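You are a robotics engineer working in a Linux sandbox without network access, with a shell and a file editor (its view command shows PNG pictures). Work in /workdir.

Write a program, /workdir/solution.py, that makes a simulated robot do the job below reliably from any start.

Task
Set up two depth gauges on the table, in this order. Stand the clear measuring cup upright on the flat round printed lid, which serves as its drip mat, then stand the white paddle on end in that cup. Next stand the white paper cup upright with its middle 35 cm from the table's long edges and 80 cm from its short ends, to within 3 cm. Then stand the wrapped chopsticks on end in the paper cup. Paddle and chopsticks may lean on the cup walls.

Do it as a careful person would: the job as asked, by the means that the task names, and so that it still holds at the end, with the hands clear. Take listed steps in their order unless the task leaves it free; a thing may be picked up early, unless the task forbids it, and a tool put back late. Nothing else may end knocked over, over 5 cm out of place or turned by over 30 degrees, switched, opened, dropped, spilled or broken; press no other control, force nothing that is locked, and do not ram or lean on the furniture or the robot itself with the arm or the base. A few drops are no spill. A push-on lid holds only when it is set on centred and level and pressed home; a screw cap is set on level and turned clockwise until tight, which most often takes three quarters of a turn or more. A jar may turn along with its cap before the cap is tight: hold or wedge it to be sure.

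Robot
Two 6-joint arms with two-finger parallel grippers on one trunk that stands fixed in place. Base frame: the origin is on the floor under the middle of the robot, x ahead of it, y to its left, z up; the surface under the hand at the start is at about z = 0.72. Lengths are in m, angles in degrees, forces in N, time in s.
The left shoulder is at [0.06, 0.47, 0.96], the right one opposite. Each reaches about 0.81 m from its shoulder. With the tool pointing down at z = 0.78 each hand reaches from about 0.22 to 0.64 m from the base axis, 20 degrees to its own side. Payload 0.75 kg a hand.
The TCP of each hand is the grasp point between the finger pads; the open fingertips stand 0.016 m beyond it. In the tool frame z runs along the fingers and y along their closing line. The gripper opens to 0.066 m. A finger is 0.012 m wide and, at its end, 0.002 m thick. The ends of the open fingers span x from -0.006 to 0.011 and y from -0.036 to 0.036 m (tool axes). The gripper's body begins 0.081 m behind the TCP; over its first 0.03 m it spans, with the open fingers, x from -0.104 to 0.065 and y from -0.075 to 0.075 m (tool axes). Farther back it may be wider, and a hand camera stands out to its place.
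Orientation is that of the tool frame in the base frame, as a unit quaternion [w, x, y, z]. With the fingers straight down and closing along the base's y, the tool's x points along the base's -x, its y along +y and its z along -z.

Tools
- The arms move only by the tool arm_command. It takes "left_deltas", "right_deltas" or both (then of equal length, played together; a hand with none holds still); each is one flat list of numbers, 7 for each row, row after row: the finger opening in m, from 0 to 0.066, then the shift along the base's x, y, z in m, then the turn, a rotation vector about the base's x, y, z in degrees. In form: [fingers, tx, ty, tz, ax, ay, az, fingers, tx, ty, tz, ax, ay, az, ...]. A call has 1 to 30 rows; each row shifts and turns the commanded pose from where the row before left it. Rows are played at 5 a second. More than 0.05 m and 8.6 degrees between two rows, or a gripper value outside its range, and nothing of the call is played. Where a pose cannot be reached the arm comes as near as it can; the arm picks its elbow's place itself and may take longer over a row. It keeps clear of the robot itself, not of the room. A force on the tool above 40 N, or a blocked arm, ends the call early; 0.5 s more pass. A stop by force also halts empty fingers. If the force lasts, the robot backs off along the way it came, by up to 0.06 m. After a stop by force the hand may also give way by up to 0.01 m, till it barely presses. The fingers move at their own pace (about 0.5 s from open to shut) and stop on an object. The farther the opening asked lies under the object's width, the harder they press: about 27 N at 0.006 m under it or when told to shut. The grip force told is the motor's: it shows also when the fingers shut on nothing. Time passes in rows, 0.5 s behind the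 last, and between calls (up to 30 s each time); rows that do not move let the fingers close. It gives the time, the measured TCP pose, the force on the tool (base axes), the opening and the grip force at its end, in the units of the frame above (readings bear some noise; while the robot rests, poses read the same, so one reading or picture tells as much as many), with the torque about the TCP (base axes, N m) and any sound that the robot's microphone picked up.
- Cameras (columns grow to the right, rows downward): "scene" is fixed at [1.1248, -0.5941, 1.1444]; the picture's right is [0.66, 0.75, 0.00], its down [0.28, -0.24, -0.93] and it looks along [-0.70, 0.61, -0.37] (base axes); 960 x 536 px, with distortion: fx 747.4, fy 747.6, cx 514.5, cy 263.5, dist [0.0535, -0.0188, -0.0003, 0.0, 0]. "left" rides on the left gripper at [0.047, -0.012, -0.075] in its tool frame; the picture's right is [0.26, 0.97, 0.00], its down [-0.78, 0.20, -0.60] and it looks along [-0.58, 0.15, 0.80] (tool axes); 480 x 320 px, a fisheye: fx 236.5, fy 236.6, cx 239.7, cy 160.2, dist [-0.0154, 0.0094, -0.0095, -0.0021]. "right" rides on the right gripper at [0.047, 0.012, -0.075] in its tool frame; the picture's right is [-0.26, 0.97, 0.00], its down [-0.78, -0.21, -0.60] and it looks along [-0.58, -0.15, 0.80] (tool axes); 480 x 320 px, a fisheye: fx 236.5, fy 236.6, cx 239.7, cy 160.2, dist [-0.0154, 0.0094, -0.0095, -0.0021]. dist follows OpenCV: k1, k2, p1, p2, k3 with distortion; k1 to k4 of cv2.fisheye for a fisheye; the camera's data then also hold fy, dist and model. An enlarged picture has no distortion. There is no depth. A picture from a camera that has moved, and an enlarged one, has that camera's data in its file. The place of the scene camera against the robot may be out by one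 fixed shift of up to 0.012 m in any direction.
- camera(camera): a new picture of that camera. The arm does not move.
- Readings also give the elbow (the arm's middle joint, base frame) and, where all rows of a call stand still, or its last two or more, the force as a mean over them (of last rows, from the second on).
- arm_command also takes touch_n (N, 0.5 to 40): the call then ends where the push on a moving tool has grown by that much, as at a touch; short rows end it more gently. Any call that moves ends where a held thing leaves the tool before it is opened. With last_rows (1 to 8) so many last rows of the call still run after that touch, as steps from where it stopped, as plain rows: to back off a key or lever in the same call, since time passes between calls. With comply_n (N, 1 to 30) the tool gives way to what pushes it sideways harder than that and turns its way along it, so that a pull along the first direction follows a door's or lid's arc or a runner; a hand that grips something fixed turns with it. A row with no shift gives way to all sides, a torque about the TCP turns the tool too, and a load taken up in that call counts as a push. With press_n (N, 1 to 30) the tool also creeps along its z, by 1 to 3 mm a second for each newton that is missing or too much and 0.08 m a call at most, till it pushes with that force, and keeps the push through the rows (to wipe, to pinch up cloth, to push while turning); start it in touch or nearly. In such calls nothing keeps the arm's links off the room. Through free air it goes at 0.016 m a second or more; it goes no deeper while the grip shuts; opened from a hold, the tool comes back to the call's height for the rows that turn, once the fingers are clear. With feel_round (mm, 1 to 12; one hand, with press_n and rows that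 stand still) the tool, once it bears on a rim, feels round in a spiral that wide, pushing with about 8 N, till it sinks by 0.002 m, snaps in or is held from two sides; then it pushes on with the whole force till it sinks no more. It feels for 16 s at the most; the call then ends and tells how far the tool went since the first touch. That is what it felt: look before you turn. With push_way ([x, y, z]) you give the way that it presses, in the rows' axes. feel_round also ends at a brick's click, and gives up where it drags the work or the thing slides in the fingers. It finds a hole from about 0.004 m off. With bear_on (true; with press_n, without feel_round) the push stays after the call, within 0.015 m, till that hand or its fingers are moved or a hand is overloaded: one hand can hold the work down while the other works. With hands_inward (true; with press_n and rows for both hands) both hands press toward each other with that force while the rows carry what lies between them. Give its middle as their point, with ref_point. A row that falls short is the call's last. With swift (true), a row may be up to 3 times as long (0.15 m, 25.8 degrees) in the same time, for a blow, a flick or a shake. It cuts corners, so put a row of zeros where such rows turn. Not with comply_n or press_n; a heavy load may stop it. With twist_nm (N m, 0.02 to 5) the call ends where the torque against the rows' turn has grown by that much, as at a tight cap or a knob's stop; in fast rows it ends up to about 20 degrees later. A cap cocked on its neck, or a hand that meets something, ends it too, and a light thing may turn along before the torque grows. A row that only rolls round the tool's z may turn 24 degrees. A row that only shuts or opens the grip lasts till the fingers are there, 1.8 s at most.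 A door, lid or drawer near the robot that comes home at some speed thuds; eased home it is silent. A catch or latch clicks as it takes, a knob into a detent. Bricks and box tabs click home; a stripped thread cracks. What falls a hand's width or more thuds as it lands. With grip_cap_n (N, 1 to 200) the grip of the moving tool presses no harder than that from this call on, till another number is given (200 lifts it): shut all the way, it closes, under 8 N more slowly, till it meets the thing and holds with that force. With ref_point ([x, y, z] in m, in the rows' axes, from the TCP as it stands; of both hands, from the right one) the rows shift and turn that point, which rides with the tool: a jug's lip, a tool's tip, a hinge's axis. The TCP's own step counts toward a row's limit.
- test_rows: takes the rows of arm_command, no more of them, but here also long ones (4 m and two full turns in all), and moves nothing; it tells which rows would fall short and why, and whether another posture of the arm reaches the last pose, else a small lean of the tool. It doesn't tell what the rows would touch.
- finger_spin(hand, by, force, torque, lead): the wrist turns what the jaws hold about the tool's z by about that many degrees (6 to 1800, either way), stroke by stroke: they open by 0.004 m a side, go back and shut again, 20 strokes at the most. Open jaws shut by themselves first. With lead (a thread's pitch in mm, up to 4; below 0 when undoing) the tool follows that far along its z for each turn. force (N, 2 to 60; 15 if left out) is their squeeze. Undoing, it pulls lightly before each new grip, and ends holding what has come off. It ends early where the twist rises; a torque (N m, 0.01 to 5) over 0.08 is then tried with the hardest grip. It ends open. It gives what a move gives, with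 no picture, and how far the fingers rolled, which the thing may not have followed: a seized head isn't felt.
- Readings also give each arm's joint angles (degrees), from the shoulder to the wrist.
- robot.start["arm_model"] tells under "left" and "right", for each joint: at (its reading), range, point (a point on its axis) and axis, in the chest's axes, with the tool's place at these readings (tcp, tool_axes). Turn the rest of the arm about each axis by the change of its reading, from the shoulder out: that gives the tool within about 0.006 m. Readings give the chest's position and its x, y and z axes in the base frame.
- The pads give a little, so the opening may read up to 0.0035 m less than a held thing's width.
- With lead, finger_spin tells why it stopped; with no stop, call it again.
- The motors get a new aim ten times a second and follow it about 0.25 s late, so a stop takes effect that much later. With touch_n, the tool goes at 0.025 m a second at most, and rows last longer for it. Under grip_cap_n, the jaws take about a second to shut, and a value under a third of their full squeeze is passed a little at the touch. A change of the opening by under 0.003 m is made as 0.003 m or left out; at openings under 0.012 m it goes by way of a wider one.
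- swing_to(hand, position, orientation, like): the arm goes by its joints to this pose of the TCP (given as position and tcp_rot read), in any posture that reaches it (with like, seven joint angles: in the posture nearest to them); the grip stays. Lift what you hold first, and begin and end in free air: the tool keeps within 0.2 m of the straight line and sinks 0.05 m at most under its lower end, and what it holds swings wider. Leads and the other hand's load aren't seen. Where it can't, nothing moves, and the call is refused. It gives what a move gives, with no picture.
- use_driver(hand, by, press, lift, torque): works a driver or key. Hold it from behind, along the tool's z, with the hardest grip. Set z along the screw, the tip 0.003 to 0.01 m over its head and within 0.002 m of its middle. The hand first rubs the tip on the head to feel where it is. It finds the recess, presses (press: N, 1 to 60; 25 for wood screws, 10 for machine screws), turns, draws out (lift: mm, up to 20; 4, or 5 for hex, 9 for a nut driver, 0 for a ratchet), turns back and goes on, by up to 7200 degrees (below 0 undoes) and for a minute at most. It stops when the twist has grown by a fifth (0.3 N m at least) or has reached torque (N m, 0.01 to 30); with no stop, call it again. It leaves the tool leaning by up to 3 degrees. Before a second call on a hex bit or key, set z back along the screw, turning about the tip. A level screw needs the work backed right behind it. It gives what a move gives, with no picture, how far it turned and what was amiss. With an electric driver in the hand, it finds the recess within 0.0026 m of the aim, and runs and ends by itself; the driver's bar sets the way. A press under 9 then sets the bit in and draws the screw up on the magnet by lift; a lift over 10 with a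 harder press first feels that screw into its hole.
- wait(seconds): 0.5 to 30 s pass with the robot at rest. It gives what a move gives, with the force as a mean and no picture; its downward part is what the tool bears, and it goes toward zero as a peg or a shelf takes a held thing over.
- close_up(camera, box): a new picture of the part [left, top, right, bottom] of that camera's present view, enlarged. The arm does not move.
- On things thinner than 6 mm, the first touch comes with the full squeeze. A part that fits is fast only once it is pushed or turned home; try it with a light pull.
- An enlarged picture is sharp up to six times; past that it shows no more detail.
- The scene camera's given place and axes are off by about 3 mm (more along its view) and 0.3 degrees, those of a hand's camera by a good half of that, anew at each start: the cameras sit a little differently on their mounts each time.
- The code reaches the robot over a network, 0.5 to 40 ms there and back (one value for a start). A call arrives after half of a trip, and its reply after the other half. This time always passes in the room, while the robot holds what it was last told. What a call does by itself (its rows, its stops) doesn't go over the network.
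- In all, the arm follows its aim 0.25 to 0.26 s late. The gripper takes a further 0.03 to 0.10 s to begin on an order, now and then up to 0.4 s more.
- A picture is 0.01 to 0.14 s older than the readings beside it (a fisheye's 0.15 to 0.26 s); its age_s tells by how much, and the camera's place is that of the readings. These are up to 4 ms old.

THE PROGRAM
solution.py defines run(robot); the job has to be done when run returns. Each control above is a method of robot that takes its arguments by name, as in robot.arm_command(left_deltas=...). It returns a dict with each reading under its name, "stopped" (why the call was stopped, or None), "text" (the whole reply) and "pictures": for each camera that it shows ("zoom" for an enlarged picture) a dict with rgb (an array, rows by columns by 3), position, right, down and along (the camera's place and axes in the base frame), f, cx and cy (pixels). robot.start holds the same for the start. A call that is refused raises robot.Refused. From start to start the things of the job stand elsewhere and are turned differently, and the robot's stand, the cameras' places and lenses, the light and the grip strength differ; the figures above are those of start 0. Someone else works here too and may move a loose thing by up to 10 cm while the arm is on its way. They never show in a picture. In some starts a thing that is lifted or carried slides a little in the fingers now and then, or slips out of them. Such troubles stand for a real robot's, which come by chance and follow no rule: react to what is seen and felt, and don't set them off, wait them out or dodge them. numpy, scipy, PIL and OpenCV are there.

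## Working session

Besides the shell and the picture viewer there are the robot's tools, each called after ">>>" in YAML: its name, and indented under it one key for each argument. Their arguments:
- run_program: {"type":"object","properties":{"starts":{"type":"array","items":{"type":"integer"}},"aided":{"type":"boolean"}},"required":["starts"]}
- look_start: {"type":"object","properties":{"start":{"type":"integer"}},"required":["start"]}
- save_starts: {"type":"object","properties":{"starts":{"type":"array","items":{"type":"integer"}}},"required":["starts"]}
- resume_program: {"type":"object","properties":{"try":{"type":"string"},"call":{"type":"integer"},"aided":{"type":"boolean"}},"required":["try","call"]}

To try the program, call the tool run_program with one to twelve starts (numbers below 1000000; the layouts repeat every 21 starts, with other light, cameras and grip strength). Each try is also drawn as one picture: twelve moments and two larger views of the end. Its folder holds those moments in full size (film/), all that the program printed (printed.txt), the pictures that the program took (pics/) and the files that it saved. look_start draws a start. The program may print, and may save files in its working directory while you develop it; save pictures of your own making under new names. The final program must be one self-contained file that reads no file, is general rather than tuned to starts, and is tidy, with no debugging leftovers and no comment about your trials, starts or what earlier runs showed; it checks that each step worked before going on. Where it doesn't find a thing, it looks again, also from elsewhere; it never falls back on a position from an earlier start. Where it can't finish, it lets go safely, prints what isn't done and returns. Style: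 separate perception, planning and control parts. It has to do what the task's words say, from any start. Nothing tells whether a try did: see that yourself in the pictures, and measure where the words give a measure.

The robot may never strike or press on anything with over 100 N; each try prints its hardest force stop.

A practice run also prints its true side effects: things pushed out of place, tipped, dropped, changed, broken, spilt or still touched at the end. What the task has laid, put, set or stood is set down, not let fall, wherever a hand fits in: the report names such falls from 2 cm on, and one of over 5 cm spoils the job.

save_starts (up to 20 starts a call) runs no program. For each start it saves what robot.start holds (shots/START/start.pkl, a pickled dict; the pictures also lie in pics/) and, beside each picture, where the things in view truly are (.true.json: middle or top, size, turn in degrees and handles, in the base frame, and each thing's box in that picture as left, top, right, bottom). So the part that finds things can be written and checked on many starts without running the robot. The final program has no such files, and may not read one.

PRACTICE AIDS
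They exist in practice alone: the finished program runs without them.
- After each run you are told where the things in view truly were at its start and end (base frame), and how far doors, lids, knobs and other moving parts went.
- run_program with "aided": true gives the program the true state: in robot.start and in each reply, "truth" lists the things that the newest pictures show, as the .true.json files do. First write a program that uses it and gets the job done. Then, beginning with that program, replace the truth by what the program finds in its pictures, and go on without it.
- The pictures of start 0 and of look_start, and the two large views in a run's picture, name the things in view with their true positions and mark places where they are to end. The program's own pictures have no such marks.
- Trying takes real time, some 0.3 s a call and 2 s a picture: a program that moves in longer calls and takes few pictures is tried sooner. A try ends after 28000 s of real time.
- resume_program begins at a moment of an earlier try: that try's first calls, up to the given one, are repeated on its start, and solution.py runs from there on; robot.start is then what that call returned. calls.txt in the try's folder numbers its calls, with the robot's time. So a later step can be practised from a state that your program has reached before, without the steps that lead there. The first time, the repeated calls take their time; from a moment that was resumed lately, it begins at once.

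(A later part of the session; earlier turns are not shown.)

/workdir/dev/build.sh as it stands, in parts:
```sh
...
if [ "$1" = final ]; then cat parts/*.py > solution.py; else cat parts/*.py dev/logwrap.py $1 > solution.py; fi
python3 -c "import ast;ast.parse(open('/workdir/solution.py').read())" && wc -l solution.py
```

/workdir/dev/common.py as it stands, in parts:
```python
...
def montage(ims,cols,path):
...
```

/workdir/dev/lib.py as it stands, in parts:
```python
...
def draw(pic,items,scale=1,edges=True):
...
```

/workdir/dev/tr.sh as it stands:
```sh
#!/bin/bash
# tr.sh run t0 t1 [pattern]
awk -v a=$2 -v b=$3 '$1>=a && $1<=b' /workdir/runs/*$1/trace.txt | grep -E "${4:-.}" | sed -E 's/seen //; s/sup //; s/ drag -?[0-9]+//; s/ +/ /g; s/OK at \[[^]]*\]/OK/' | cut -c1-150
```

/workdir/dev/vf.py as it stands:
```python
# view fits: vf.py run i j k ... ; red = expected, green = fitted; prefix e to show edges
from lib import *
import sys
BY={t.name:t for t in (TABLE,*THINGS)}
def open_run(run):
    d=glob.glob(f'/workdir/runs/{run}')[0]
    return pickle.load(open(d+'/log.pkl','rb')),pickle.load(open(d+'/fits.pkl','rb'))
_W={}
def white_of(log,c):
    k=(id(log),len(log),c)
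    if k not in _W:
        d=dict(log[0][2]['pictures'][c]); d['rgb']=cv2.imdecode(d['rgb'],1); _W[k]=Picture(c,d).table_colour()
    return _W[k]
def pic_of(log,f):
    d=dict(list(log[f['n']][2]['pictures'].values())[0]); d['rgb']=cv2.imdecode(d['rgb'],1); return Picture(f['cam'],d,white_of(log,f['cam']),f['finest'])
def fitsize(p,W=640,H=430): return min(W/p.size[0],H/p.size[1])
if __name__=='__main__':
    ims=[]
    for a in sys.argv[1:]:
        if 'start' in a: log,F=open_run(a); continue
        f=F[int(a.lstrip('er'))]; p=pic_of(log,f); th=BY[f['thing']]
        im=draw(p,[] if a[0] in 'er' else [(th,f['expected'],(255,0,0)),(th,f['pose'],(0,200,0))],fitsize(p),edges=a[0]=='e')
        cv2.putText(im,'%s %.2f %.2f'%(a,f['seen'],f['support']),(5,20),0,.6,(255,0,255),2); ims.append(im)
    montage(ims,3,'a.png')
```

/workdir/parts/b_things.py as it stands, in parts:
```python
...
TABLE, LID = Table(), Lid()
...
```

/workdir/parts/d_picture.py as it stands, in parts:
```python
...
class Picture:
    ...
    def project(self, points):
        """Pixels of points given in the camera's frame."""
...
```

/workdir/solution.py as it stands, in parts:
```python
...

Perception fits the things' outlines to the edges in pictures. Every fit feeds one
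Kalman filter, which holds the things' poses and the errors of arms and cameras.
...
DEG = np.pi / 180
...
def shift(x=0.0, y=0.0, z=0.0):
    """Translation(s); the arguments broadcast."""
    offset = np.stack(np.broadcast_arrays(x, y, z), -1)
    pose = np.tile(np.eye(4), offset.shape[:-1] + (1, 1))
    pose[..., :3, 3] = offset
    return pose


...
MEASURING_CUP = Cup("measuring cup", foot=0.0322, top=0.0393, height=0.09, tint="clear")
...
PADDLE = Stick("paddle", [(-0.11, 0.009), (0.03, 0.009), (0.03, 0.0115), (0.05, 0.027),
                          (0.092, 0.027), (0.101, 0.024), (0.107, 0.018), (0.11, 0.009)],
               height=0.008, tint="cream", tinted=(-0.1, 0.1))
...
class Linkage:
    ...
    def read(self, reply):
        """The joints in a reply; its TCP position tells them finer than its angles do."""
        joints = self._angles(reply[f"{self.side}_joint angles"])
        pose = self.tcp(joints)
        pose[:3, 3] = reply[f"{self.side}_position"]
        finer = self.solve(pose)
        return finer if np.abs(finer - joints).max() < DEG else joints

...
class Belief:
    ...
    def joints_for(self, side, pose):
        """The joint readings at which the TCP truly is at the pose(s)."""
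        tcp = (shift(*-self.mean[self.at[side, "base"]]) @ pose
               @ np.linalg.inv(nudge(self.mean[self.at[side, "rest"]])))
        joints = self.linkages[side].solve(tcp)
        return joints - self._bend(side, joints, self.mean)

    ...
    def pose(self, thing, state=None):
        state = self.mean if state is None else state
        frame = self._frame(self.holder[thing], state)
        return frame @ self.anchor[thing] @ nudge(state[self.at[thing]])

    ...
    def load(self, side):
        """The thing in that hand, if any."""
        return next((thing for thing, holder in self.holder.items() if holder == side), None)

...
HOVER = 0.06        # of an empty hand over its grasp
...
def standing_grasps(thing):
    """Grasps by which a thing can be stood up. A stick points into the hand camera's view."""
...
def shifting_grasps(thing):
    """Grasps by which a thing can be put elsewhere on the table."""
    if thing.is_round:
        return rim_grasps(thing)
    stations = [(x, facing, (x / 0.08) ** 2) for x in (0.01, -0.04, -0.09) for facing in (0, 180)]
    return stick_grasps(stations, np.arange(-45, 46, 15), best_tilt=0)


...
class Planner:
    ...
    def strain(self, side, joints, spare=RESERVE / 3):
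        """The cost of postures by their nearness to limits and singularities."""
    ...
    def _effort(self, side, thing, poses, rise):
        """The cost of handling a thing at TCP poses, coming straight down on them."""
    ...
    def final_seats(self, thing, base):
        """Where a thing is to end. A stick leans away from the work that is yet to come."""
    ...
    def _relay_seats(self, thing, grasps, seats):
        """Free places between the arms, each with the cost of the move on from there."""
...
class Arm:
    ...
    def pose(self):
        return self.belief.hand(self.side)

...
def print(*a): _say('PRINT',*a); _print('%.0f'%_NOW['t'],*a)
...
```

>>> run_program:
  starts: [107,108,112,113]
  aided: true

```text
start 107: the program ran to its end; ended at 278 s after 176 calls; force stops 0; side effects: none; picture: runs/011_start107/film.png
truly, at the start (base frame, m): measuring cup middle [0.678, -0.451, 0.765], turned 57.0 degrees; moulded cup lid middle [0.471, -0.278, 0.722], turned -172.0 degrees; mixing paddle middle [0.678, 0.221, 0.724], turned -72.0 degrees; beaker top [0.678, -0.451, 0.724], turned 57.0 degrees; paper cup middle [0.331, -0.278, 0.773], turned -70.0 degrees; first drawing table top [0.45, -0.1, 0.72], turned 180.0 degrees; wrapped chopsticks middle [0.311, 0.286, 0.722], turned -64.0 degrees; line cup top [0.331, -0.278, 0.724], turned -70.0 degrees
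truly, at the end (base frame, m): measuring cup middle [0.48, -0.279, 0.77], turned 113.0 degrees; moulded cup lid middle [0.471, -0.278, 0.722], turned -172.0 degrees; mixing paddle middle [0.507, -0.304, 0.824], turned 137.0 degrees; beaker top [0.48, -0.279, 0.729], turned 113.0 degrees; paper cup middle [0.449, -0.102, 0.773], turned -24.0 degrees; first drawing table top [0.45, -0.1, 0.72], turned 180.0 degrees; wrapped chopsticks middle [0.447, -0.071, 0.813], turned 92.0 degrees; line cup top [0.449, -0.102, 0.724], turned -24.0 degrees

start 108: the program ran to its end; ended at 309 s after 195 calls; force stops 0; side effects: none; picture: runs/011_start108/film.png
truly, at the start (base frame, m): measuring cup middle [0.59, -0.469, 0.765], turned -179.0 degrees; moulded cup lid middle [0.663, -0.19, 0.722], turned 163.0 degrees; mixing paddle middle [0.546, 0.153, 0.724], turned -64.0 degrees; beaker top [0.59, -0.469, 0.724], turned -179.0 degrees; paper cup middle [0.265, -0.357, 0.773], turned 92.0 degrees; first drawing table top [0.5, -0.05, 0.72], turned -180.0 degrees; wrapped chopsticks middle [0.411, 0.116, 0.722], turned 89.0 degrees; line cup top [0.265, -0.357, 0.724], turned 92.0 degrees; soup spoon middle [0.555, -0.55, 0.726], turned 180.0 degrees
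truly, at the end (base frame, m): measuring cup middle [0.654, -0.184, 0.77], turned 165.0 degrees; moulded cup lid middle [0.663, -0.19, 0.722], turned 163.0 degrees; mixing paddle middle [0.644, -0.22, 0.824], turned 75.0 degrees; beaker top [0.654, -0.184, 0.729], turned 165.0 degrees; paper cup middle [0.5, -0.046, 0.773], turned -140.0 degrees; first drawing table top [0.5, -0.05, 0.72], turned -180.0 degrees; wrapped chopsticks middle [0.499, -0.015, 0.813], turned 93.0 degrees; line cup top [0.5, -0.046, 0.724], turned -140.0 degrees
82 Setback: lost sight of the paddle.

start 112: the program ran to its end; ended at 124 s after 75 calls; force stops 0; side effects: none; picture: runs/011_start112/film.png
truly, at the start (base frame, m): measuring cup middle [0.651, -0.198, 0.765], turned 114.0 degrees; moulded cup lid middle [0.473, -0.207, 0.722], turned 97.0 degrees; mixing paddle middle [0.7, 0.246, 0.724], turned 49.0 degrees; beaker top [0.651, -0.198, 0.724], turned 114.0 degrees; paper cup middle [0.327, -0.308, 0.773], turned -175.0 degrees; first drawing table top [0.6, -0.05, 0.72], turned 180.0 degrees; wrapped chopsticks middle [0.448, 0.303, 0.722], turned 39.0 degrees; line cup top [0.327, -0.308, 0.724], turned -175.0 degrees; soup spoon middle [0.544, -0.55, 0.726], turned 180.0 degrees
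truly, at the end (base frame, m): measuring cup middle [0.473, -0.207, 0.77], turned -175.0 degrees; moulded cup lid middle [0.474, -0.206, 0.722], turned 97.0 degrees; mixing paddle middle [0.7, 0.246, 0.724], turned 49.0 degrees; beaker top [0.473, -0.207, 0.729], turned -175.0 degrees; paper cup middle [0.327, -0.308, 0.773], turned -175.0 degrees; first drawing table top [0.6, -0.05, 0.72], turned 180.0 degrees; wrapped chopsticks middle [0.448, 0.303, 0.722], turned 39.0 degrees; line cup top [0.327, -0.308, 0.724], turned -175.0 degrees; soup spoon middle [0.544, -0.55, 0.726], turned 180.0 degrees
108 Setback: neither hand can bring the paddle to the measuring cup.
115 Setback: neither hand can bring the paddle to the measuring cup.
115 Setback: neither hand can bring the paddle to the measuring cup.
115 Setback: neither hand can bring the paddle to the measuring cup.
115 Setback: neither hand can bring the paddle to the measuring cup.
115 Setback: neither hand can bring the paddle to the measuring cup.
115 Setback: neither hand can bring the paddle to the measuring cup.
115 Setback: neither hand can bring the paddle to the measuring cup.
115 Setback: neither hand can bring the paddle to the measuring cup.
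115 Not done: the paddle on end in the measuring cup.
115 Not done: the paper cup upright in the middle of the table.
115 Not done: the chopsticks on end in the paper cup.

start 113: the program ran to its end; ended at 323 s after 194 calls; force stops 0; side effects: none; picture: runs/011_start113/film.png
truly, at the start (base frame, m): measuring cup middle [0.641, -0.374, 0.765], turned -171.0 degrees; moulded cup lid middle [0.692, -0.175, 0.722], turned 143.0 degrees; mixing paddle middle [0.616, 0.09, 0.724], turned -99.0 degrees; beaker top [0.641, -0.374, 0.724], turned -171.0 degrees; paper cup middle [0.412, -0.284, 0.773], turned -14.0 degrees; first drawing table top [0.55, 0.0, 0.72], turned 180.0 degrees; wrapped chopsticks middle [0.385, 0.263, 0.722], turned -46.0 degrees; line cup top [0.412, -0.284, 0.724], turned -14.0 degrees
truly, at the end (base frame, m): measuring cup middle [0.686, -0.184, 0.77], turned 169.0 degrees; moulded cup lid middle [0.693, -0.175, 0.722], turned 143.0 degrees; mixing paddle middle [0.679, -0.22, 0.824], turned 79.0 degrees; beaker top [0.686, -0.184, 0.729], turned 169.0 degrees; paper cup middle [0.549, 0.007, 0.773], turned 89.0 degrees; first drawing table top [0.55, 0.0, 0.72], turned 180.0 degrees; wrapped chopsticks middle [0.578, -0.002, 0.813], turned 162.0 degrees; line cup top [0.549, 0.007, 0.724], turned 89.0 degrees
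260 Setback: the chopsticks slipped out of the fingers.
```

```bash
cd /workdir/dev && ./tr.sh 011_start112 0 108.9 "padd|PLA|PRINT|SEARCH|TODO|table" | head -60; grep -E "END|offset" ../runs/011_start112/trace.txt
```

```text
 5.7 #2 fit0 lw table 0.63 0.80 sur 1 tint 0.00 [-30 -68 -5 0 0 2] OK err [-112.8 -20.1 0.0] tilt 0.0/None sd [41 14]
 9.8 #4 fit1 rw table 0.49 0.96 sur 4 tint 0.00 [91 18 34 3 -3 -2] OK err [-77.7 -12.0 0.0] tilt 0.0/None sd [26 11]
 14.2 #6 fit2 lw table 0.49 0.58 sur 4 tint 0.00 [-50 -10 28 -3 -0 -1]
 18.3 #8 fit3 rw table 0.25 0.94 sur 4 tint 0.00 [51 -17 -17 -2 1 -2] OK err [-36.4 -7.9 0.0] tilt 0.0/None sd [13 9]
 21.6 #10 fit4 lw table 0.64 0.67 sur 6 tint 0.00 [-45 -18 23 -2 -1 -2]
 24.9 #12 fit5 rw table 0.52 0.92 sur 8 tint 0.00 [-3 17 3 1 0 0] OK err [-22.1 -6.6 0.0] tilt 0.0/None sd [11 8]
 29.8 #14 fit6 lw table 0.22 0.48 sur 17 tint 0.00 [23 -16 16 -1 -3 0]
 34.7 #16 fit7 rw table 0.27 0.89 sur 1 tint 0.00 [6 -1 2 -0 0 -0] OK err [-15.3 -6.3 0.0] tilt 0.0/None sd [9 7]
 39.4 #18 fit8 lw table 0.49 0.99 sur 48 tint 0.00 [-43 -57 32 -6 1 -3]
 44.0 #20 fit9 rw table 0.49 0.97 sur 1 tint 0.00 [4 4 2 0 -0 0] OK err [-14.1 -5.4 0.0] tilt 0.0/None sd [9 7]
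 48.5 #22 fit10 lw table 0.54 0.88 sur 2 tint 0.00 [-0 -3 6 -1 -0 0] OK err [-15.7 -5.3 0.0] tilt 0.0/None sd [9 7]
 53.3 #24 fit11 rw table 0.46 0.98 sur 2 tint 0.00 [-1 6 3 0 0 0] OK err [-15.4 -3.6 0.0] tilt 0.0/None sd [9 7]
 56.2 #26 fit12 lw table 0.62 0.68 sur 15 tint 0.00 [-55 -25 34 -3 -1 -3]
 59.1 #28 fit13 rw table 0.51 0.94 sur 1 tint 0.00 [1 3 2 0 -0 -0] OK err [-14.4 -3.6 0.0] tilt 0.0/None sd [8 7]
 59.1 #33 fit17 sz paddle 0.99 0.94 sur 1 tint 1.00 [2 2 -2 -0 1 1] OK yaw 50 elev 0.0 err [9.1 3.9 -1.0] tilt 0.0/0
 59.1 #34 SEARCH scene ['paper cup', 'lid', 'measuring cup', 'paddle', 'chopsticks'] missing [] 6.1s
 59.1 #34 TODO ['measuring cup', 'paddle', 'paper cup', 'chopsticks']
 59.1 #34 PLAN right measuring cup -> lid hold [-0.036 -0.010 0.082] z [0.38 0.33 -0.86] skew [0 -0 -0] 0.0s
 71.2 #36 fit19 rw table 0.26 0.52 sur 0 tint 0.00 [0 -0 -0 -0 -0 0]
 71.2 #36 fit20 rw paddle 0.00 0.00 sur 0 tint 0.58 [0 0 0 0 0 0]
 76.2 #40 fit24 rw table 0.26 0.55 sur 0 tint 0.00 [2 -1 -0 -0 -0 0]
 76.2 #40 fit25 rw paddle 0.00 0.00 sur 0 tint 0.58 [0 0 0 0 0 0]
 86.4 #47 fit29 rw table 0.25 0.53 sur 0 tint 0.00 [0 -1 -0 -0 -0 -0]
 86.4 #47 fit30 rw paddle 0.23 0.83 sur 0 tint 0.67 [-2 -1 -1 -0 0 1]
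 86.4 #48 PLACE
 91.3 #50 fit34 rw table 0.04 1.00 sur 0 tint 0.00 [-0 0 -0 -0 0 0]
 91.3 #50 fit36 rw paddle 0.41 0.88 sur 0 tint 1.00 [1 1 -3 -0 0 1] OK yaw 50 elev 0.0 err [-2.9 3.7 -0.9] tilt 0.0/0
 95.1 #54 fit43 rw table 0.06 0.71 sur 0 tint 0.00 [2 -1 0 0 -0 -0]
 95.1 #54 fit45 rw paddle 0.32 0.97 sur 0 tint 0.33 [6 -1 1 -0 -0 0] OK yaw 50 elev 0.0 err [-2.0 -0.6 -0.0] tilt 0.0/0
 107.9 #64 fit52 rw table 0.10 0.84 sur 0 tint 0.00 [2 -1 1 0 -0 -0]
 107.9 #64 fit55 rw paddle 0.00 0.00 sur 0 tint 0.00 [0 0 0 0 0 0]
 107.9 #65 fit61 sw paddle 1.00 0.95 sur 0 tint 1.00 [-1 -1 -0 0 0 -0] OK yaw 50 elev 0.0 err [-2.5 -1.2 -0.5] tilt 0.0/0
 107.9 #65 TODO ['paddle', 'paper cup', 'chopsticks']
 107.9 #65 PRINT Setback: neither hand can bring the paddle to the measuring cup.
 115.2 #75 END table at [0.591 -0.052 0.720] err [-8.5 -1.8 0.0] tilt 0.0/None
 115.2 #75 END paper cup at [0.332 -0.310 0.774] err [4.9 -1.8 0.6] tilt 0.0/0
 115.2 #75 END lid at [0.475 -0.206 0.721] err [0.6 -0.1 -1.1] tilt 0.0/0
 115.2 #75 END measuring cup at [0.477 -0.210 0.771] err [3.8 -3.2 1.2] tilt 0.0/0
 115.2 #75 END paddle at [0.698 0.244 0.723] yaw 50 elev 0.0 err [-2.3 -1.9 -1.5] tilt 0.0/0
 115.2 #75 END chopsticks at [0.448 0.300 0.722] yaw 40 elev 0.0 err [-0.2 -2.7 -0.3] tilt 0.0/0
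 115.2 #75 left offset [-0.5 0.0 -1.1 -3.3 -4.7 4.4] base [-8.8 23.4 1.8] mount [0.0 0.6 -0.1 -0.0 -0.0 -0.0]
 115.2 #75 right offset [0.4 0.5 0.4 -2.1 -1.0 -2.8] base [0.4 0.4 2.6] mount [-1.4 0.1 0.6 0.1 -0.0 0.0]
```

```bash
cd /workdir/dev && python3 vf.py 011_start112 0 e0 2 4 8 10; for r in ../runs/009* ../runs/01[01]*; do echo -n "${r: -3}: "; grep -E "fit[0-9]+ .w table" $r/trace.txt | head -6 | awk '{printf "%s %s/%s/%s; ",$4,$7,$9,$11}'; grep "END table" $r/trace.txt | sed -E 's/.*err/T/; s/tilt.*//' | tr '\n' ' '; grep "END paper" $r/trace.txt | sed -E 's/.*err/P/; s/tilt.*//'; done
```

```text
101: lw 0.56/0.99/0; rw 0.49/0.96/2; lw 0.50/0.98/1; rw 0.26/1.00/2; lw 0.60/0.95/0; rw 0.51/0.94/1; T [-3.6 1.8 0.0]  P [-0.5 5.6 -0.7] 
102: lw 0.55/0.97/2; rw 0.58/0.98/1; lw 0.45/0.96/1; rw 0.45/0.98/2; lw 0.55/0.94/0; rw 0.53/0.94/0; T [1.1 2.0 0.0]  P [0.3 -2.0 0.3] 
103: lw 0.57/0.95/0; rw 0.54/0.97/0; lw 0.49/0.91/1; rw 0.45/0.99/2; lw 0.52/0.96/0; rw 0.54/0.92/1; T [-1.1 1.1 0.0]  P [-0.4 -1.7 -0.3] 
104: lw 0.61/0.99/1; rw 0.61/0.95/0; lw 0.46/0.94/2; rw 0.43/0.97/1; lw 0.55/0.94/0; rw 0.55/0.94/0; T [3.1 1.0 0.0]  P [5.5 0.7 0.3] 
105: lw 0.57/0.99/0; rw 0.49/0.98/4; lw 0.50/1.00/1; rw 0.27/0.97/3; lw 0.57/0.97/0; rw 0.49/0.96/1; T [-0.9 -0.4 0.0]  P [2.4 0.5 -0.0] 
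106: lw 0.54/0.97/1; rw 0.46/1.00/1; lw 0.52/0.89/1; rw 0.26/0.97/0; lw 0.63/0.88/0; rw 0.48/0.89/0; T [-2.2 2.2 0.0]  P [-0.8 1.4 0.5] 
107: lw 0.62/0.99/4; rw 0.49/0.95/0; lw 0.46/0.97/1; rw 0.25/1.00/0; lw 0.58/0.94/1; rw 0.47/0.88/0; T [6.0 -4.1 0.0]  P [7.7 -6.1 0.6] 
108: lw 0.61/0.99/1; rw 0.57/0.99/5; lw 0.51/1.00/2; rw 0.25/1.00/0; lw 0.59/0.97/0; rw 0.52/0.93/0; T [-1.1 3.1 0.0]  P [1.2 -2.3 0.1] 
109: lw 0.55/0.99/0; rw 0.52/1.00/0; lw 0.49/0.99/1; rw 0.25/0.97/0; lw 0.59/0.95/0; rw 0.50/0.96/1; T [1.4 -2.3 0.0]  P [2.9 -3.6 0.2] 
110: lw 0.59/0.94/1; rw 0.49/1.00/1; lw 0.55/0.98/5; rw 0.28/0.97/2; lw 0.57/0.96/0; rw 0.50/0.96/0; T [-2.6 1.3 0.0]  P [-2.3 -0.3 0.3] 
111: lw 0.60/0.96/2; rw 0.49/0.99/3; lw 0.50/0.98/2; rw 0.36/0.98/1; lw 0.58/0.96/0; rw 0.52/0.95/0; T [6.6 -0.0 0.0]  P [8.4 -6.7 0.2] 
107: lw 0.63/0.98/3; rw 0.49/0.95/1; lw 0.47/0.94/2; rw 0.25/1.00/0; lw 0.60/0.95/1; rw 0.48/0.91/0; T [1.9 2.2 0.0]  P [2.1 -0.7 0.0] 
108: lw 0.61/0.99/1; rw 0.56/0.99/6; lw 0.50/1.00/1; rw 0.25/1.00/0; lw 0.63/0.97/0; rw 0.54/0.95/1; T [-0.5 1.2 0.0]  P [2.0 -1.3 0.6] 
112: lw 0.63/0.80/1; rw 0.49/0.96/4; lw 0.49/0.58/4; rw 0.25/0.94/4; lw 0.64/0.67/6; rw 0.52/0.92/8; T [-8.5 -1.8 0.0]  P [4.9 -1.8 0.6] 
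113: lw 0.52/0.97/0; rw 0.50/0.96/1; lw 0.50/0.91/0; rw 0.51/0.97/1; lw 0.54/0.97/0; rw 0.55/0.96/0; T [-1.7 2.0 0.0]  P [-0.3 -2.1 -0.0] 
```

View /workdir/dev/a.png

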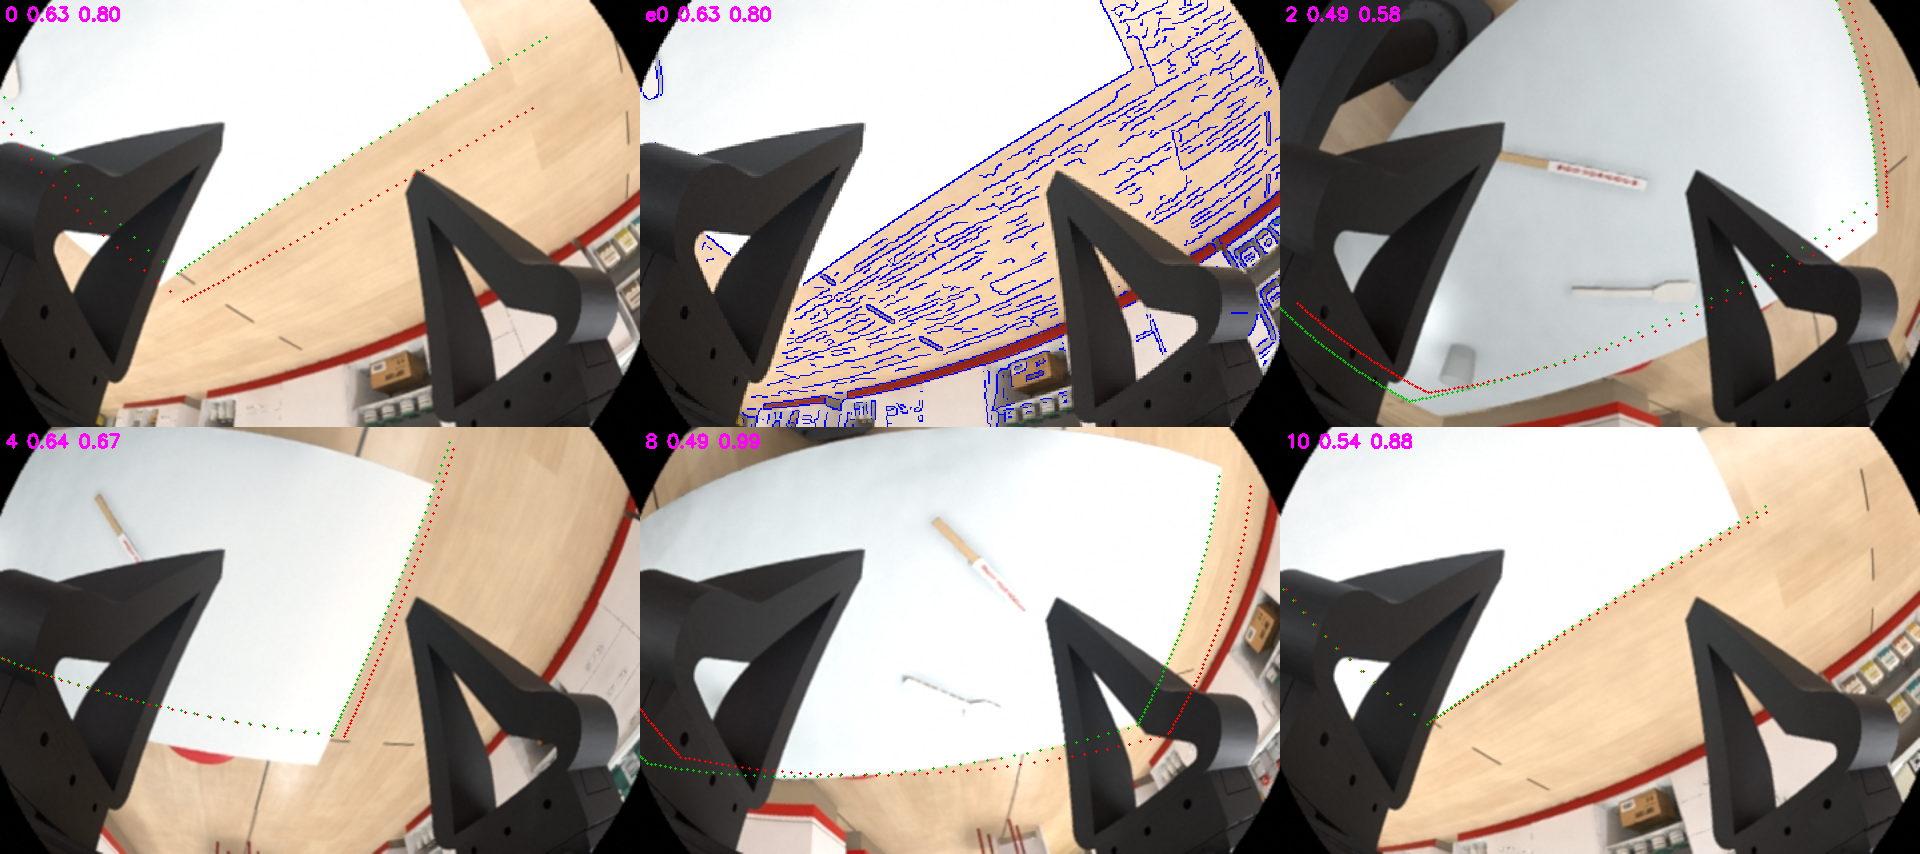

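```bash
cd /workdir/dev && cat > replay.py <<'E'
# replay.py: exec a run's own solution on its log up to call N; gives G (globals) and J (job)
import pickle,glob,cv2,numpy as np,os,sys
class Done(BaseException): pass
def replay(run,N=10**9,src=None,hook=None):
    d=glob.glob(f'/workdir/runs/{run}')[0]; log=pickle.load(open(d+'/log.pkl','rb'))
    def un(r):
        r=dict(r); r['pictures']={c:{**p,'rgb':cv2.imdecode(p['rgb'],1)} for c,p in r['pictures'].items()}; return r
    class R:
        class Refused(Exception): pass
        start=un(log[0][2]); i=0
        def __getattr__(s,n):
            def call(**kw):
                s.i+=1
                if s.i>=min(N+1,len(log)): raise Done
                assert log[s.i][0]==n,(s.i,n,log[s.i][0]); return un(log[s.i][2])
            return call
    G={}; src=src or (d+'/solution.py' if os.path.exists(d+'/solution.py') else '/workdir/solution.py')
    exec(compile(open(src).read(),src,'exec'),G)
    if hook: hook(G)
    try: G['_run'](G['_Rec'](R()))
    except Done: pass
    return G,G['_NOW']['job']
E
ls ../runs/011_start112; cat > /tmp/r1.py <<'E'
import sys; sys.path.insert(0,'/workdir/dev')
from replay import *
G,J=replay('011_start112',65); globals().update(G)
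P=J.planner;B=J.belief
np.set_printoptions(precision=2,suppress=True,linewidth=200)
for gs in (standing_grasps(PADDLE),shifting_grasps(PADDLE)):
    poses=B.pose(PADDLE)@gs.reach; q=B.joints_for('left',poses); qa=B.joints_for('left',shift(z=.06)@poses)
    c=P._effort('left',PADDLE,poses,HOVER); print(len(c),np.isfinite(q[:,2]).sum(),np.isfinite(P.strain('left',q)).sum(),np.isfinite(c).sum())
    for i in np.argsort(np.nan_to_num(q[:,1],nan=9))[:6]: print(q[i]/DEG,qa[i,1:3]/DEG,c[i])
r=P._relay_seats(PADDLE,standing_grasps(PADDLE),P.final_seats(PADDLE,MEASURING_CUP)); print(r.cost[:5])
E
python3 /tmp/r1.py
```

```text
calls.txt
film
film.png
fits.pkl
log.pkl
pics
printed.txt
solution.py
trace.txt
108 Setback: neither hand can bring the paddle to the measuring cup.
108 75 3 0 0
108 [-36.81  71.02  42.39  46.69  55.25 -93.68] [63.55 45.59] inf
108 [-34.04  73.09  33.94  30.79  60.4  -78.9 ] [66.14 36.29] inf
108 [-37.69  80.48  22.58  43.13  68.9  -82.15] [71.34 29.51] inf
108 [nan nan nan nan nan nan] [nan nan] inf
108 [nan nan nan nan nan nan] [nan nan] inf
108 [nan nan nan nan nan nan] [nan nan] inf
108 630 14 0 0
108 [ -39.1    71.18   44.61   54.83   55.49 -101.87] [63.38 48.42] inf
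108 [-39.11  71.24  44.47  54.86  55.72  78.15] [63.45 48.29] inf
108 [-34.14  71.99  42.89  53.83  52.54 -97.2 ] [64.14 46.87] inf
108 [-34.15  72.06  42.74  53.88  52.77  82.81] [64.2  46.74] inf
108 [-35.    72.67  34.79  31.22  60.45 -80.14] [65.76 37.07] inf
108 [-35.01  72.77  34.59  31.34  60.69  99.83] [65.85 36.87] inf
108 [4.18 4.2  4.24 4.24 4.33]
```

```bash
cd /workdir/dev && for r in 107 108 113; do t=$(grep -m1 PLACE ../runs/011_start$r/trace.txt | awk '{print $1}'); t2=$(grep TODO ../runs/011_start$r/trace.txt | sed -n 2p | awk '{print $1}'); echo == $r; ./tr.sh 011_start$r $t $t2 "move|finger|measur |lid " | sed -E 's/tint [0-9.]+ //'; done; cat moves.py
```

```text
== 107
 51.4 #28 move r to [0.662 -0.476 0.835] q [0 48 61 -6 57 37] off [-0.9 -0.7 -6.1] 0.6deg F [2 -0 -8] w 0.0039
 51.4 #29 fit18 rw measur 0.73 0.81 sur 0 [-0 1 -2 1 1 1] OK err [6.0 5.7 0.8] tilt 1.4/0
 51.4 #30 fit19 sw measur 0.96 0.80 sur 1 [0 -0 3 -1 -1 -2] OK err [6.0 5.0 2.2] tilt 1.1/0
 56.3 #31 move r to [0.486 -0.315 0.837] q [17 21 106 9 38 -4] off [1.7 0.7 5.5] 1.6deg F [9 2 0] w 0.0039
 56.3 #32 fit22 rw measur 0.73 0.87 sur 1 [-0 -1 -1 -0 1 -1] OK err [3.2 2.2 0.4] tilt 0.9/2
 56.3 #32 fit23 rw lid 0.19 0.96 sur 0 [4 2 1 0 0 -0]
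 56.3 #33 fit24 rz lid 0.60 0.91 sur 0 [4 1 -1 -0 -0 -0] OK err [3.9 2.0 0.3] tilt 0.0/0
 56.3 #34 fit25 sw measur 0.95 0.79 sur 1 [1 -3 -1 -1 -1 1] OK err [3.5 1.0 0.9] tilt 1.1/2
 56.3 #34 fit26 sw lid 0.88 0.96 sur 0 [-2 -3 -0 0 -0 0] OK err [4.4 1.5 0.5] tilt 0.0/0
 59.7 #35 move r to [0.486 -0.313 0.827] q [18 22 108 7 34 -1] off [-0.0 -1.5 7.2] 1.5deg F [2 0 5] w 0.0039
 61.0 #36 move r to [0.486 -0.313 0.827] q [18 23 108 8 35 -1] off [-2.2 0.9 -1.5] 0.5deg F [-13 -4 2] w 0.0039
 61.0 #37 fit29 rw measur 0.71 0.83 sur 0 [0 0 0 0 -0 -0] OK err [2.9 0.5 1.0] tilt 0.8/1
 61.0 #37 fit30 rw lid 0.23 0.97 sur 0 [0 1 0 -0 0 -0]
 61.0 #38 fit31 rz lid 0.60 0.90 sur 0 [1 0 -0 -0 -0 0] OK err [4.4 1.6 0.4] tilt 0.0/0
 61.0 #39 fit32 sw measur 0.95 0.74 sur 2 [1 -3 -0 -2 -0 -5] OK err [3.1 0.1 0.9] tilt 0.6/1
 61.0 #39 fit33 sw lid 0.73 0.94 sur 0 [-1 -3 -0 0 -0 0] LOOSE OK err [6.9 -0.6 0.2] tilt 0.0/0
 64.7 #40 move r to [0.490 -0.314 0.816] q [18 25 106 9 34 -5] off [3.6 0.9 -0.0] 0.4deg F [-14 -3 1] w 0.0039
 66.2 #41 move r to [0.490 -0.314 0.816] q [18 25 107 9 34 -6] off [0.7 -0.8 0.8] 0.3deg F [15 6 -5] w 0.0039
 67.7 #42 move r to [0.490 -0.314 0.814] q [18 25 108 9 33 -7] off [-3.0 -1.8 -2.4] 0.5deg F [-8 -3 3] w 0.0039
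 69.0 #43 move r to [0.490 -0.314 0.808] q [18 26 106 9 33 -5] off [2.4 1.5 1.7] 0.6deg F [-12 -5 3] w 0.0039
 71.2 #44 fingers r 0.028 -> 0.0279 0.0
 73.7 #45 move r to [0.492 -0.312 0.870] q [18 19 103 7 43 -3] off [1.5 -0.4 0.3] 0.9deg F [-1 -1 -9] w 0.0279
 75.0 #46 fingers r 0.066 -> 0.0659 0.0
 75.0 #47 fit35 rw lid 0.13 0.89 sur 0 [2 3 0 0 0 0]
 75.0 #47 fit37 rw measur 0.63 0.87 sur 1 [0 1 2 0 -0 0] OK err [3.3 -0.3 1.1] tilt 0.0/0
 75.0 #48 fit39 sw lid 0.69 0.94 sur 0 [2 3 0 0 -0 0] OK err [6.0 0.4 -0.3] tilt 0.0/0
 75.0 #48 fit40 sw measur 1.00 0.94 sur 0 [2 -4 -0 0 -0 0] OK err [4.0 0.7 0.9] tilt 0.0/0
== 108
 46.6 #28 move r to [0.603 -0.505 0.832] q [-11 35 89 34 39 -46] off [-2.0 1.0 -5.3] 0.6deg F [-1 1 -10] w 0.0046
 46.6 #29 fit20 rw lid 0.72 0.80 sur 0 [-1 -0 -1 -0 0 -0] OK err [-0.9 0.1 0.8] tilt 0.0/0
 46.6 #29 fit21 rw measur 0.62 0.83 sur 1 [0 1 1 -1 -1 -2] OK err [0.8 -1.8 -0.0] tilt 1.0/1
 46.6 #30 fit22 sw measur 0.96 0.74 sur 0 [1 1 -0 0 0 -0] OK err [0.7 -1.0 -0.3] tilt 0.8/1
 51.9 #31 move r to [0.663 -0.229 0.838] q [23 55 48 -10 55 33] off [2.6 -2.2 1.6] 2.2deg F [-24 -10 3] w 0.0042
 51.9 #32 fit24 rw measur 0.61 0.90 sur 1 [1 -3 0 -2 -1 3] OK err [1.6 -1.2 3.6] tilt 3.2/3
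 51.9 #32 fit25 rw lid 0.05 0.72 sur 1 [4 -6 1 -0 -0 -0]
 51.9 #33 fit26 rz lid 0.34 0.85 sur 0 [2 -3 1 -0 -0 -0] OK err [0.4 0.1 1.0] tilt 0.0/0
 51.9 #34 fit27 sw measur 0.93 0.82 sur 0 [1 -1 -1 1 -0 0] OK err [-0.1 -1.2 1.4] tilt 2.7/3
 51.9 #34 fit28 sw lid 0.76 0.96 sur 0 [-1 1 0 0 -0 -0] OK err [0.0 -0.1 1.1] tilt 0.0/0
 55.2 #35 move r to [0.662 -0.228 0.826] q [23 56 49 -8 54 37] off [0.9 0.0 1.2] 1.2deg F [-19 -8 2] w 0.0042
 55.2 #36 fit30 rw measur 0.63 0.87 sur 0 [1 -1 -0 -1 -1 -0] OK err [0.5 -1.5 0.8] tilt 1.9/1
 55.2 #36 fit31 rw lid 0.11 0.94 sur 0 [-0 1 0 -0 0 0]
 55.2 #37 fit32 rz lid 0.42 0.85 sur 1 [0 -0 -1 -0 -0 -0] OK err [0.1 0.0 1.0] tilt 0.0/0
 55.2 #38 fit33 sw measur 0.94 0.79 sur 0 [0 1 -1 1 -0 2] OK err [0.1 -1.0 0.9] tilt 1.7/1
 55.2 #38 fit34 sw lid 0.72 0.92 sur 0 [-1 0 0 -0 -0 -0] OK err [-0.0 -0.0 1.0] tilt 0.0/0
 58.5 #39 move r to [0.662 -0.228 0.815] q [23 57 48 -8 55 36] off [-2.6 -1.6 -1.7] 0.4deg F [-21 -9 3] w 0.0042
 59.8 #40 move r to [0.662 -0.228 0.815] q [23 58 46 -8 56 36] off [0.6 -0.8 -1.4] 0.4deg F [-26 -12 1] w 0.0042
 61.3 #41 move r to [0.662 -0.228 0.811] q [23 58 47 -8 55 36] off [1.0 0.9 2.9] 0.3deg F [23 10 -2] w 0.0040
 62.6 #42 fingers r 0.028 -> 0.0281 0.1
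 65.0 #43 move r to [0.663 -0.227 0.874] q [23 56 40 -7 64 34] off [0.2 1.7 -9.8] 1.0deg F [-1 -1 -9] w 0.0281
 66.3 #44 fingers r 0.066 -> 0.066 0.1
 66.3 #45 fit36 rw lid 0.03 1.00 sur 0 [2 1 0 0 -0 0]
 66.3 #45 fit37 rw measur 0.45 0.87 sur 1 [6 10 0 0 0 0] OK err [1.9 -0.0 1.0] tilt 0.0/0
 66.3 #46 fit39 sw lid 0.52 0.87 sur 0 [-1 -0 0 -0 0 -0] OK err [0.9 -2.7 0.9] tilt 0.0/0
 66.3 #46 fit40 sw measur 1.00 0.90 sur 0 [-2 -2 -0 -0 0 -0] OK err [2.1 -1.1 1.1] tilt 0.0/0
== 113
 50.9 #29 move r to [0.670 -0.399 0.833] q [-3 46 74 53 43 -86] off [1.2 0.1 1.2] 0.5deg F [15 -2 -9] w 0.0055
 50.9 #30 fit23 rw lid 0.00 0.00 sur 0 [0 0 0 0 0 0]
 50.9 #30 fit25 rw measur 0.57 0.81 sur 3 [0 1 -1 2 -1 0] OK err [1.7 3.5 -1.7] tilt 2.4/4
 50.9 #31 fit26 sw measur 0.93 0.87 sur 1 [3 1 4 1 -2 1] OK err [0.8 2.9 0.7] tilt 2.9/4
 56.1 #32 move r to [0.709 -0.210 0.837] q [21 54 56 7 26 -16] off [1.3 -1.9 4.3] 1.9deg F [8 2 5] w 0.0055
 56.1 #33 fit28 rw measur 0.50 0.92 sur 1 [-6 4 1 2 0 5] OK err [-3.8 1.4 0.2] tilt 1.1/1
 56.1 #34 fit29 sw measur 0.92 0.75 sur 0 [5 -2 1 -0 -1 -3] OK err [0.1 1.3 0.8] tilt 1.1/1
 56.1 #34 fit30 sw lid 0.83 1.00 sur 0 [-1 0 -0 -0 -0 0] OK err [-1.3 -2.6 -0.2] tilt 0.0/0
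 59.4 #35 move r to [0.710 -0.210 0.825] q [22 55 57 1 23 -6] off [-1.2 -0.7 -2.1] 0.3deg F [-9 -4 3] w 0.0055
 59.4 #36 fit32 rw measur 0.50 0.92 sur 0 [-1 1 -0 1 0 1] OK err [-1.0 1.5 0.5] tilt 0.4/0
 59.4 #36 fit33 rw lid 0.01 0.84 sur 0 [0 1 -0 0 0 0]
 59.4 #37 fit34 sw measur 0.92 0.76 sur 0 [3 -1 1 -0 -1 -0] OK err [0.2 1.7 1.3] tilt 0.2/0
 59.4 #37 fit35 sw lid 0.71 0.98 sur 0 [-1 1 -0 0 0 0] OK err [-1.6 -2.6 -0.2] tilt 0.0/0
 62.5 #38 move r to [0.710 -0.210 0.815] q [22 57 57 2 23 -7] off [-0.2 0.5 -0.6] 0.2deg F [-26 -10 5] w 0.0055
 63.9 #39 move r to [0.710 -0.210 0.811] q [22 57 57 3 22 -8] off [-0.3 0.9 1.4] 0.4deg F [2 0 4] w 0.0055
 65.2 #40 move r to [0.710 -0.210 0.809] q [22 57 57 2 22 -8] off [-0.1 0.5 -0.0] 0.2deg F [-1 -0 4] w 0.0055
 66.5 #41 move r to [0.710 -0.210 0.806] q [22 57 57 3 21 -8] off [0.4 0.7 3.0] 0.5deg F [-13 -4 8] w 0.0055
 67.8 #42 fingers r 0.028 -> 0.0283 0.0
 70.6 #43 move r to [0.710 -0.210 0.865] q [22 53 54 2 29 -7] off [0.9 1.2 -9.0] 0.8deg F [-5 -1 -8] w 0.0283
 71.9 #44 fingers r 0.066 -> 0.0659 0.0
 71.9 #45 fit37 rw measur 0.42 0.93 sur 1 [-2 -2 2 0 -0 0] OK err [0.5 1.0 1.1] tilt 0.0/0
 71.9 #46 fit39 sw lid 0.71 0.98 sur 0 [1 1 -0 0 0 0] OK err [-2.3 -1.7 -0.5] tilt 0.0/0
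 71.9 #46 fit40 sw measur 1.00 0.93 sur 0 [2 1 0 0 -0 -0] OK err [0.7 1.8 1.1] tilt 0.0/0
# list true motions of things over calls (aided runs)
from vf import *
log,F=open_run('*'+sys.argv[1]); last={}; t=0
a,b=(float(x) for x in sys.argv[2:4]) if len(sys.argv)>2 else (0,1e9)
for i,(n,kw,r) in enumerate(log):
    t=r.get('t',t)
    for x in r.get('truth',[]):
        if x['name'] in NAMES and 'centre' in x:
            c=np.array(x['centre']); o=last.get(x['name'])
            if o is not None and length(c-o[0])>.003 and a<=t<=b: print('%.0f #%d(since #%d)'%(t,i,o[1]),x['name'][-10:],x['centre'],'d',np.round((c-o[0])*1000).astype(int),'tilt',x.get('tilt'),'yaw',x.get('yaw'))
            last[x['name']]=(c,i)
```

```bash
cd /workdir/dev && sed -i 's/>.003 and/>.0015 and/' moves.py; python3 moves.py 011_start108 50 70; python3 moves.py 011_start113 55 200 | grep -v paddle | head; python3 moves.py 011_start107 55 76;  python3 vf.py 011_start107 33 e33 39 011_start113 30 e30 39; python3 - <<'E'
from vf import *
ims=[]
for run,ids in (('011_start107',(26,33,39)),('011_start113',(30,35,39))):
    log,F=open_run(run)
    for i in ids:
      for e in (0,1):
        f=F[i];p=pic_of(log,f);c=p.project(f['pose'][:3,3]).astype(int);sc=4
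        im=draw(p,[(LID,f['pose'],(0,200,0))] if e else [],sc,edges=e)[(c[1]-35)*sc:(c[1]+35)*sc,(c[0]-58)*sc:(c[0]+58)*sc]; ims.append(im)
montage(ims,4,'a.png')
E
```

```text
52 #31(since #30) suring cup [0.664, -0.194, 0.798] d [  77  272    7] tilt 3 yaw 165.0
55 #35(since #34) suring cup [0.665, -0.188, 0.79] d [ 1  6 -8] tilt 1 yaw 161.0
58 #39(since #38) suring cup [0.66, -0.191, 0.775] d [ -5  -3 -15] tilt 1 yaw 162.0
60 #40(since #39) suring cup [0.663, -0.19, 0.776] d [ 3  1  1] tilt 1 yaw 162.0
61 #41(since #40) suring cup [0.664, -0.188, 0.776] d [ 1  2  0] tilt 0 yaw 162.0
63 #42(since #41) suring cup [0.66, -0.18, 0.77] d [-4  8 -6] tilt 0 yaw 162.0
56 #32(since #31) suring cup [0.692, -0.183, 0.803] d [  50  193    5] tilt 1 yaw 174.0
59 #35(since #34) suring cup [0.69, -0.18, 0.785] d [ -1   3 -18] tilt 0 yaw 170.0
62 #38(since #37) suring cup [0.69, -0.179, 0.775] d [  0   1 -10] tilt 0 yaw 171.0
64 #39(since #38) suring cup [0.69, -0.178, 0.773] d [ 0  1 -2] tilt 0 yaw 171.0
65 #40(since #39) suring cup [0.69, -0.179, 0.77] d [ 0 -1 -3] tilt 0 yaw 171.0
66 #41(since #40) suring cup [0.691, -0.178, 0.771] d [ 1  1  1] tilt 1 yaw 171.0
71 #43(since #42) suring cup [0.69, -0.18, 0.77] d [-2 -2  0] tilt 0 yaw 170.0
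174 #101(since #100) suring cup [0.687, -0.181, 0.77] d [-3 -1  0] tilt 0 yaw 168.0
178 #105(since #104) suring cup [0.686, -0.184, 0.77] d [-1 -3  0] tilt 0 yaw 169.0
56 #31(since #30) suring cup [0.473, -0.28, 0.804] d [-201  170   14] tilt 2 yaw 111.0
60 #35(since #34) suring cup [0.473, -0.279, 0.794] d [  0   1 -10] tilt 2 yaw 110.0
61 #36(since #35) suring cup [0.47, -0.276, 0.786] d [-3  3 -8] tilt 1 yaw 109.0
65 #40(since #39) suring cup [0.478, -0.278, 0.777] d [ 8 -2 -9] tilt 1 yaw 112.0
66 #41(since #40) suring cup [0.475, -0.28, 0.777] d [-3 -2  0] tilt 1 yaw 112.0
68 #42(since #41) suring cup [0.471, -0.281, 0.772] d [-4 -1 -5] tilt 1 yaw 113.0
69 #43(since #42) suring cup [0.477, -0.277, 0.771] d [ 6  4 -1] tilt 1 yaw 112.0
```

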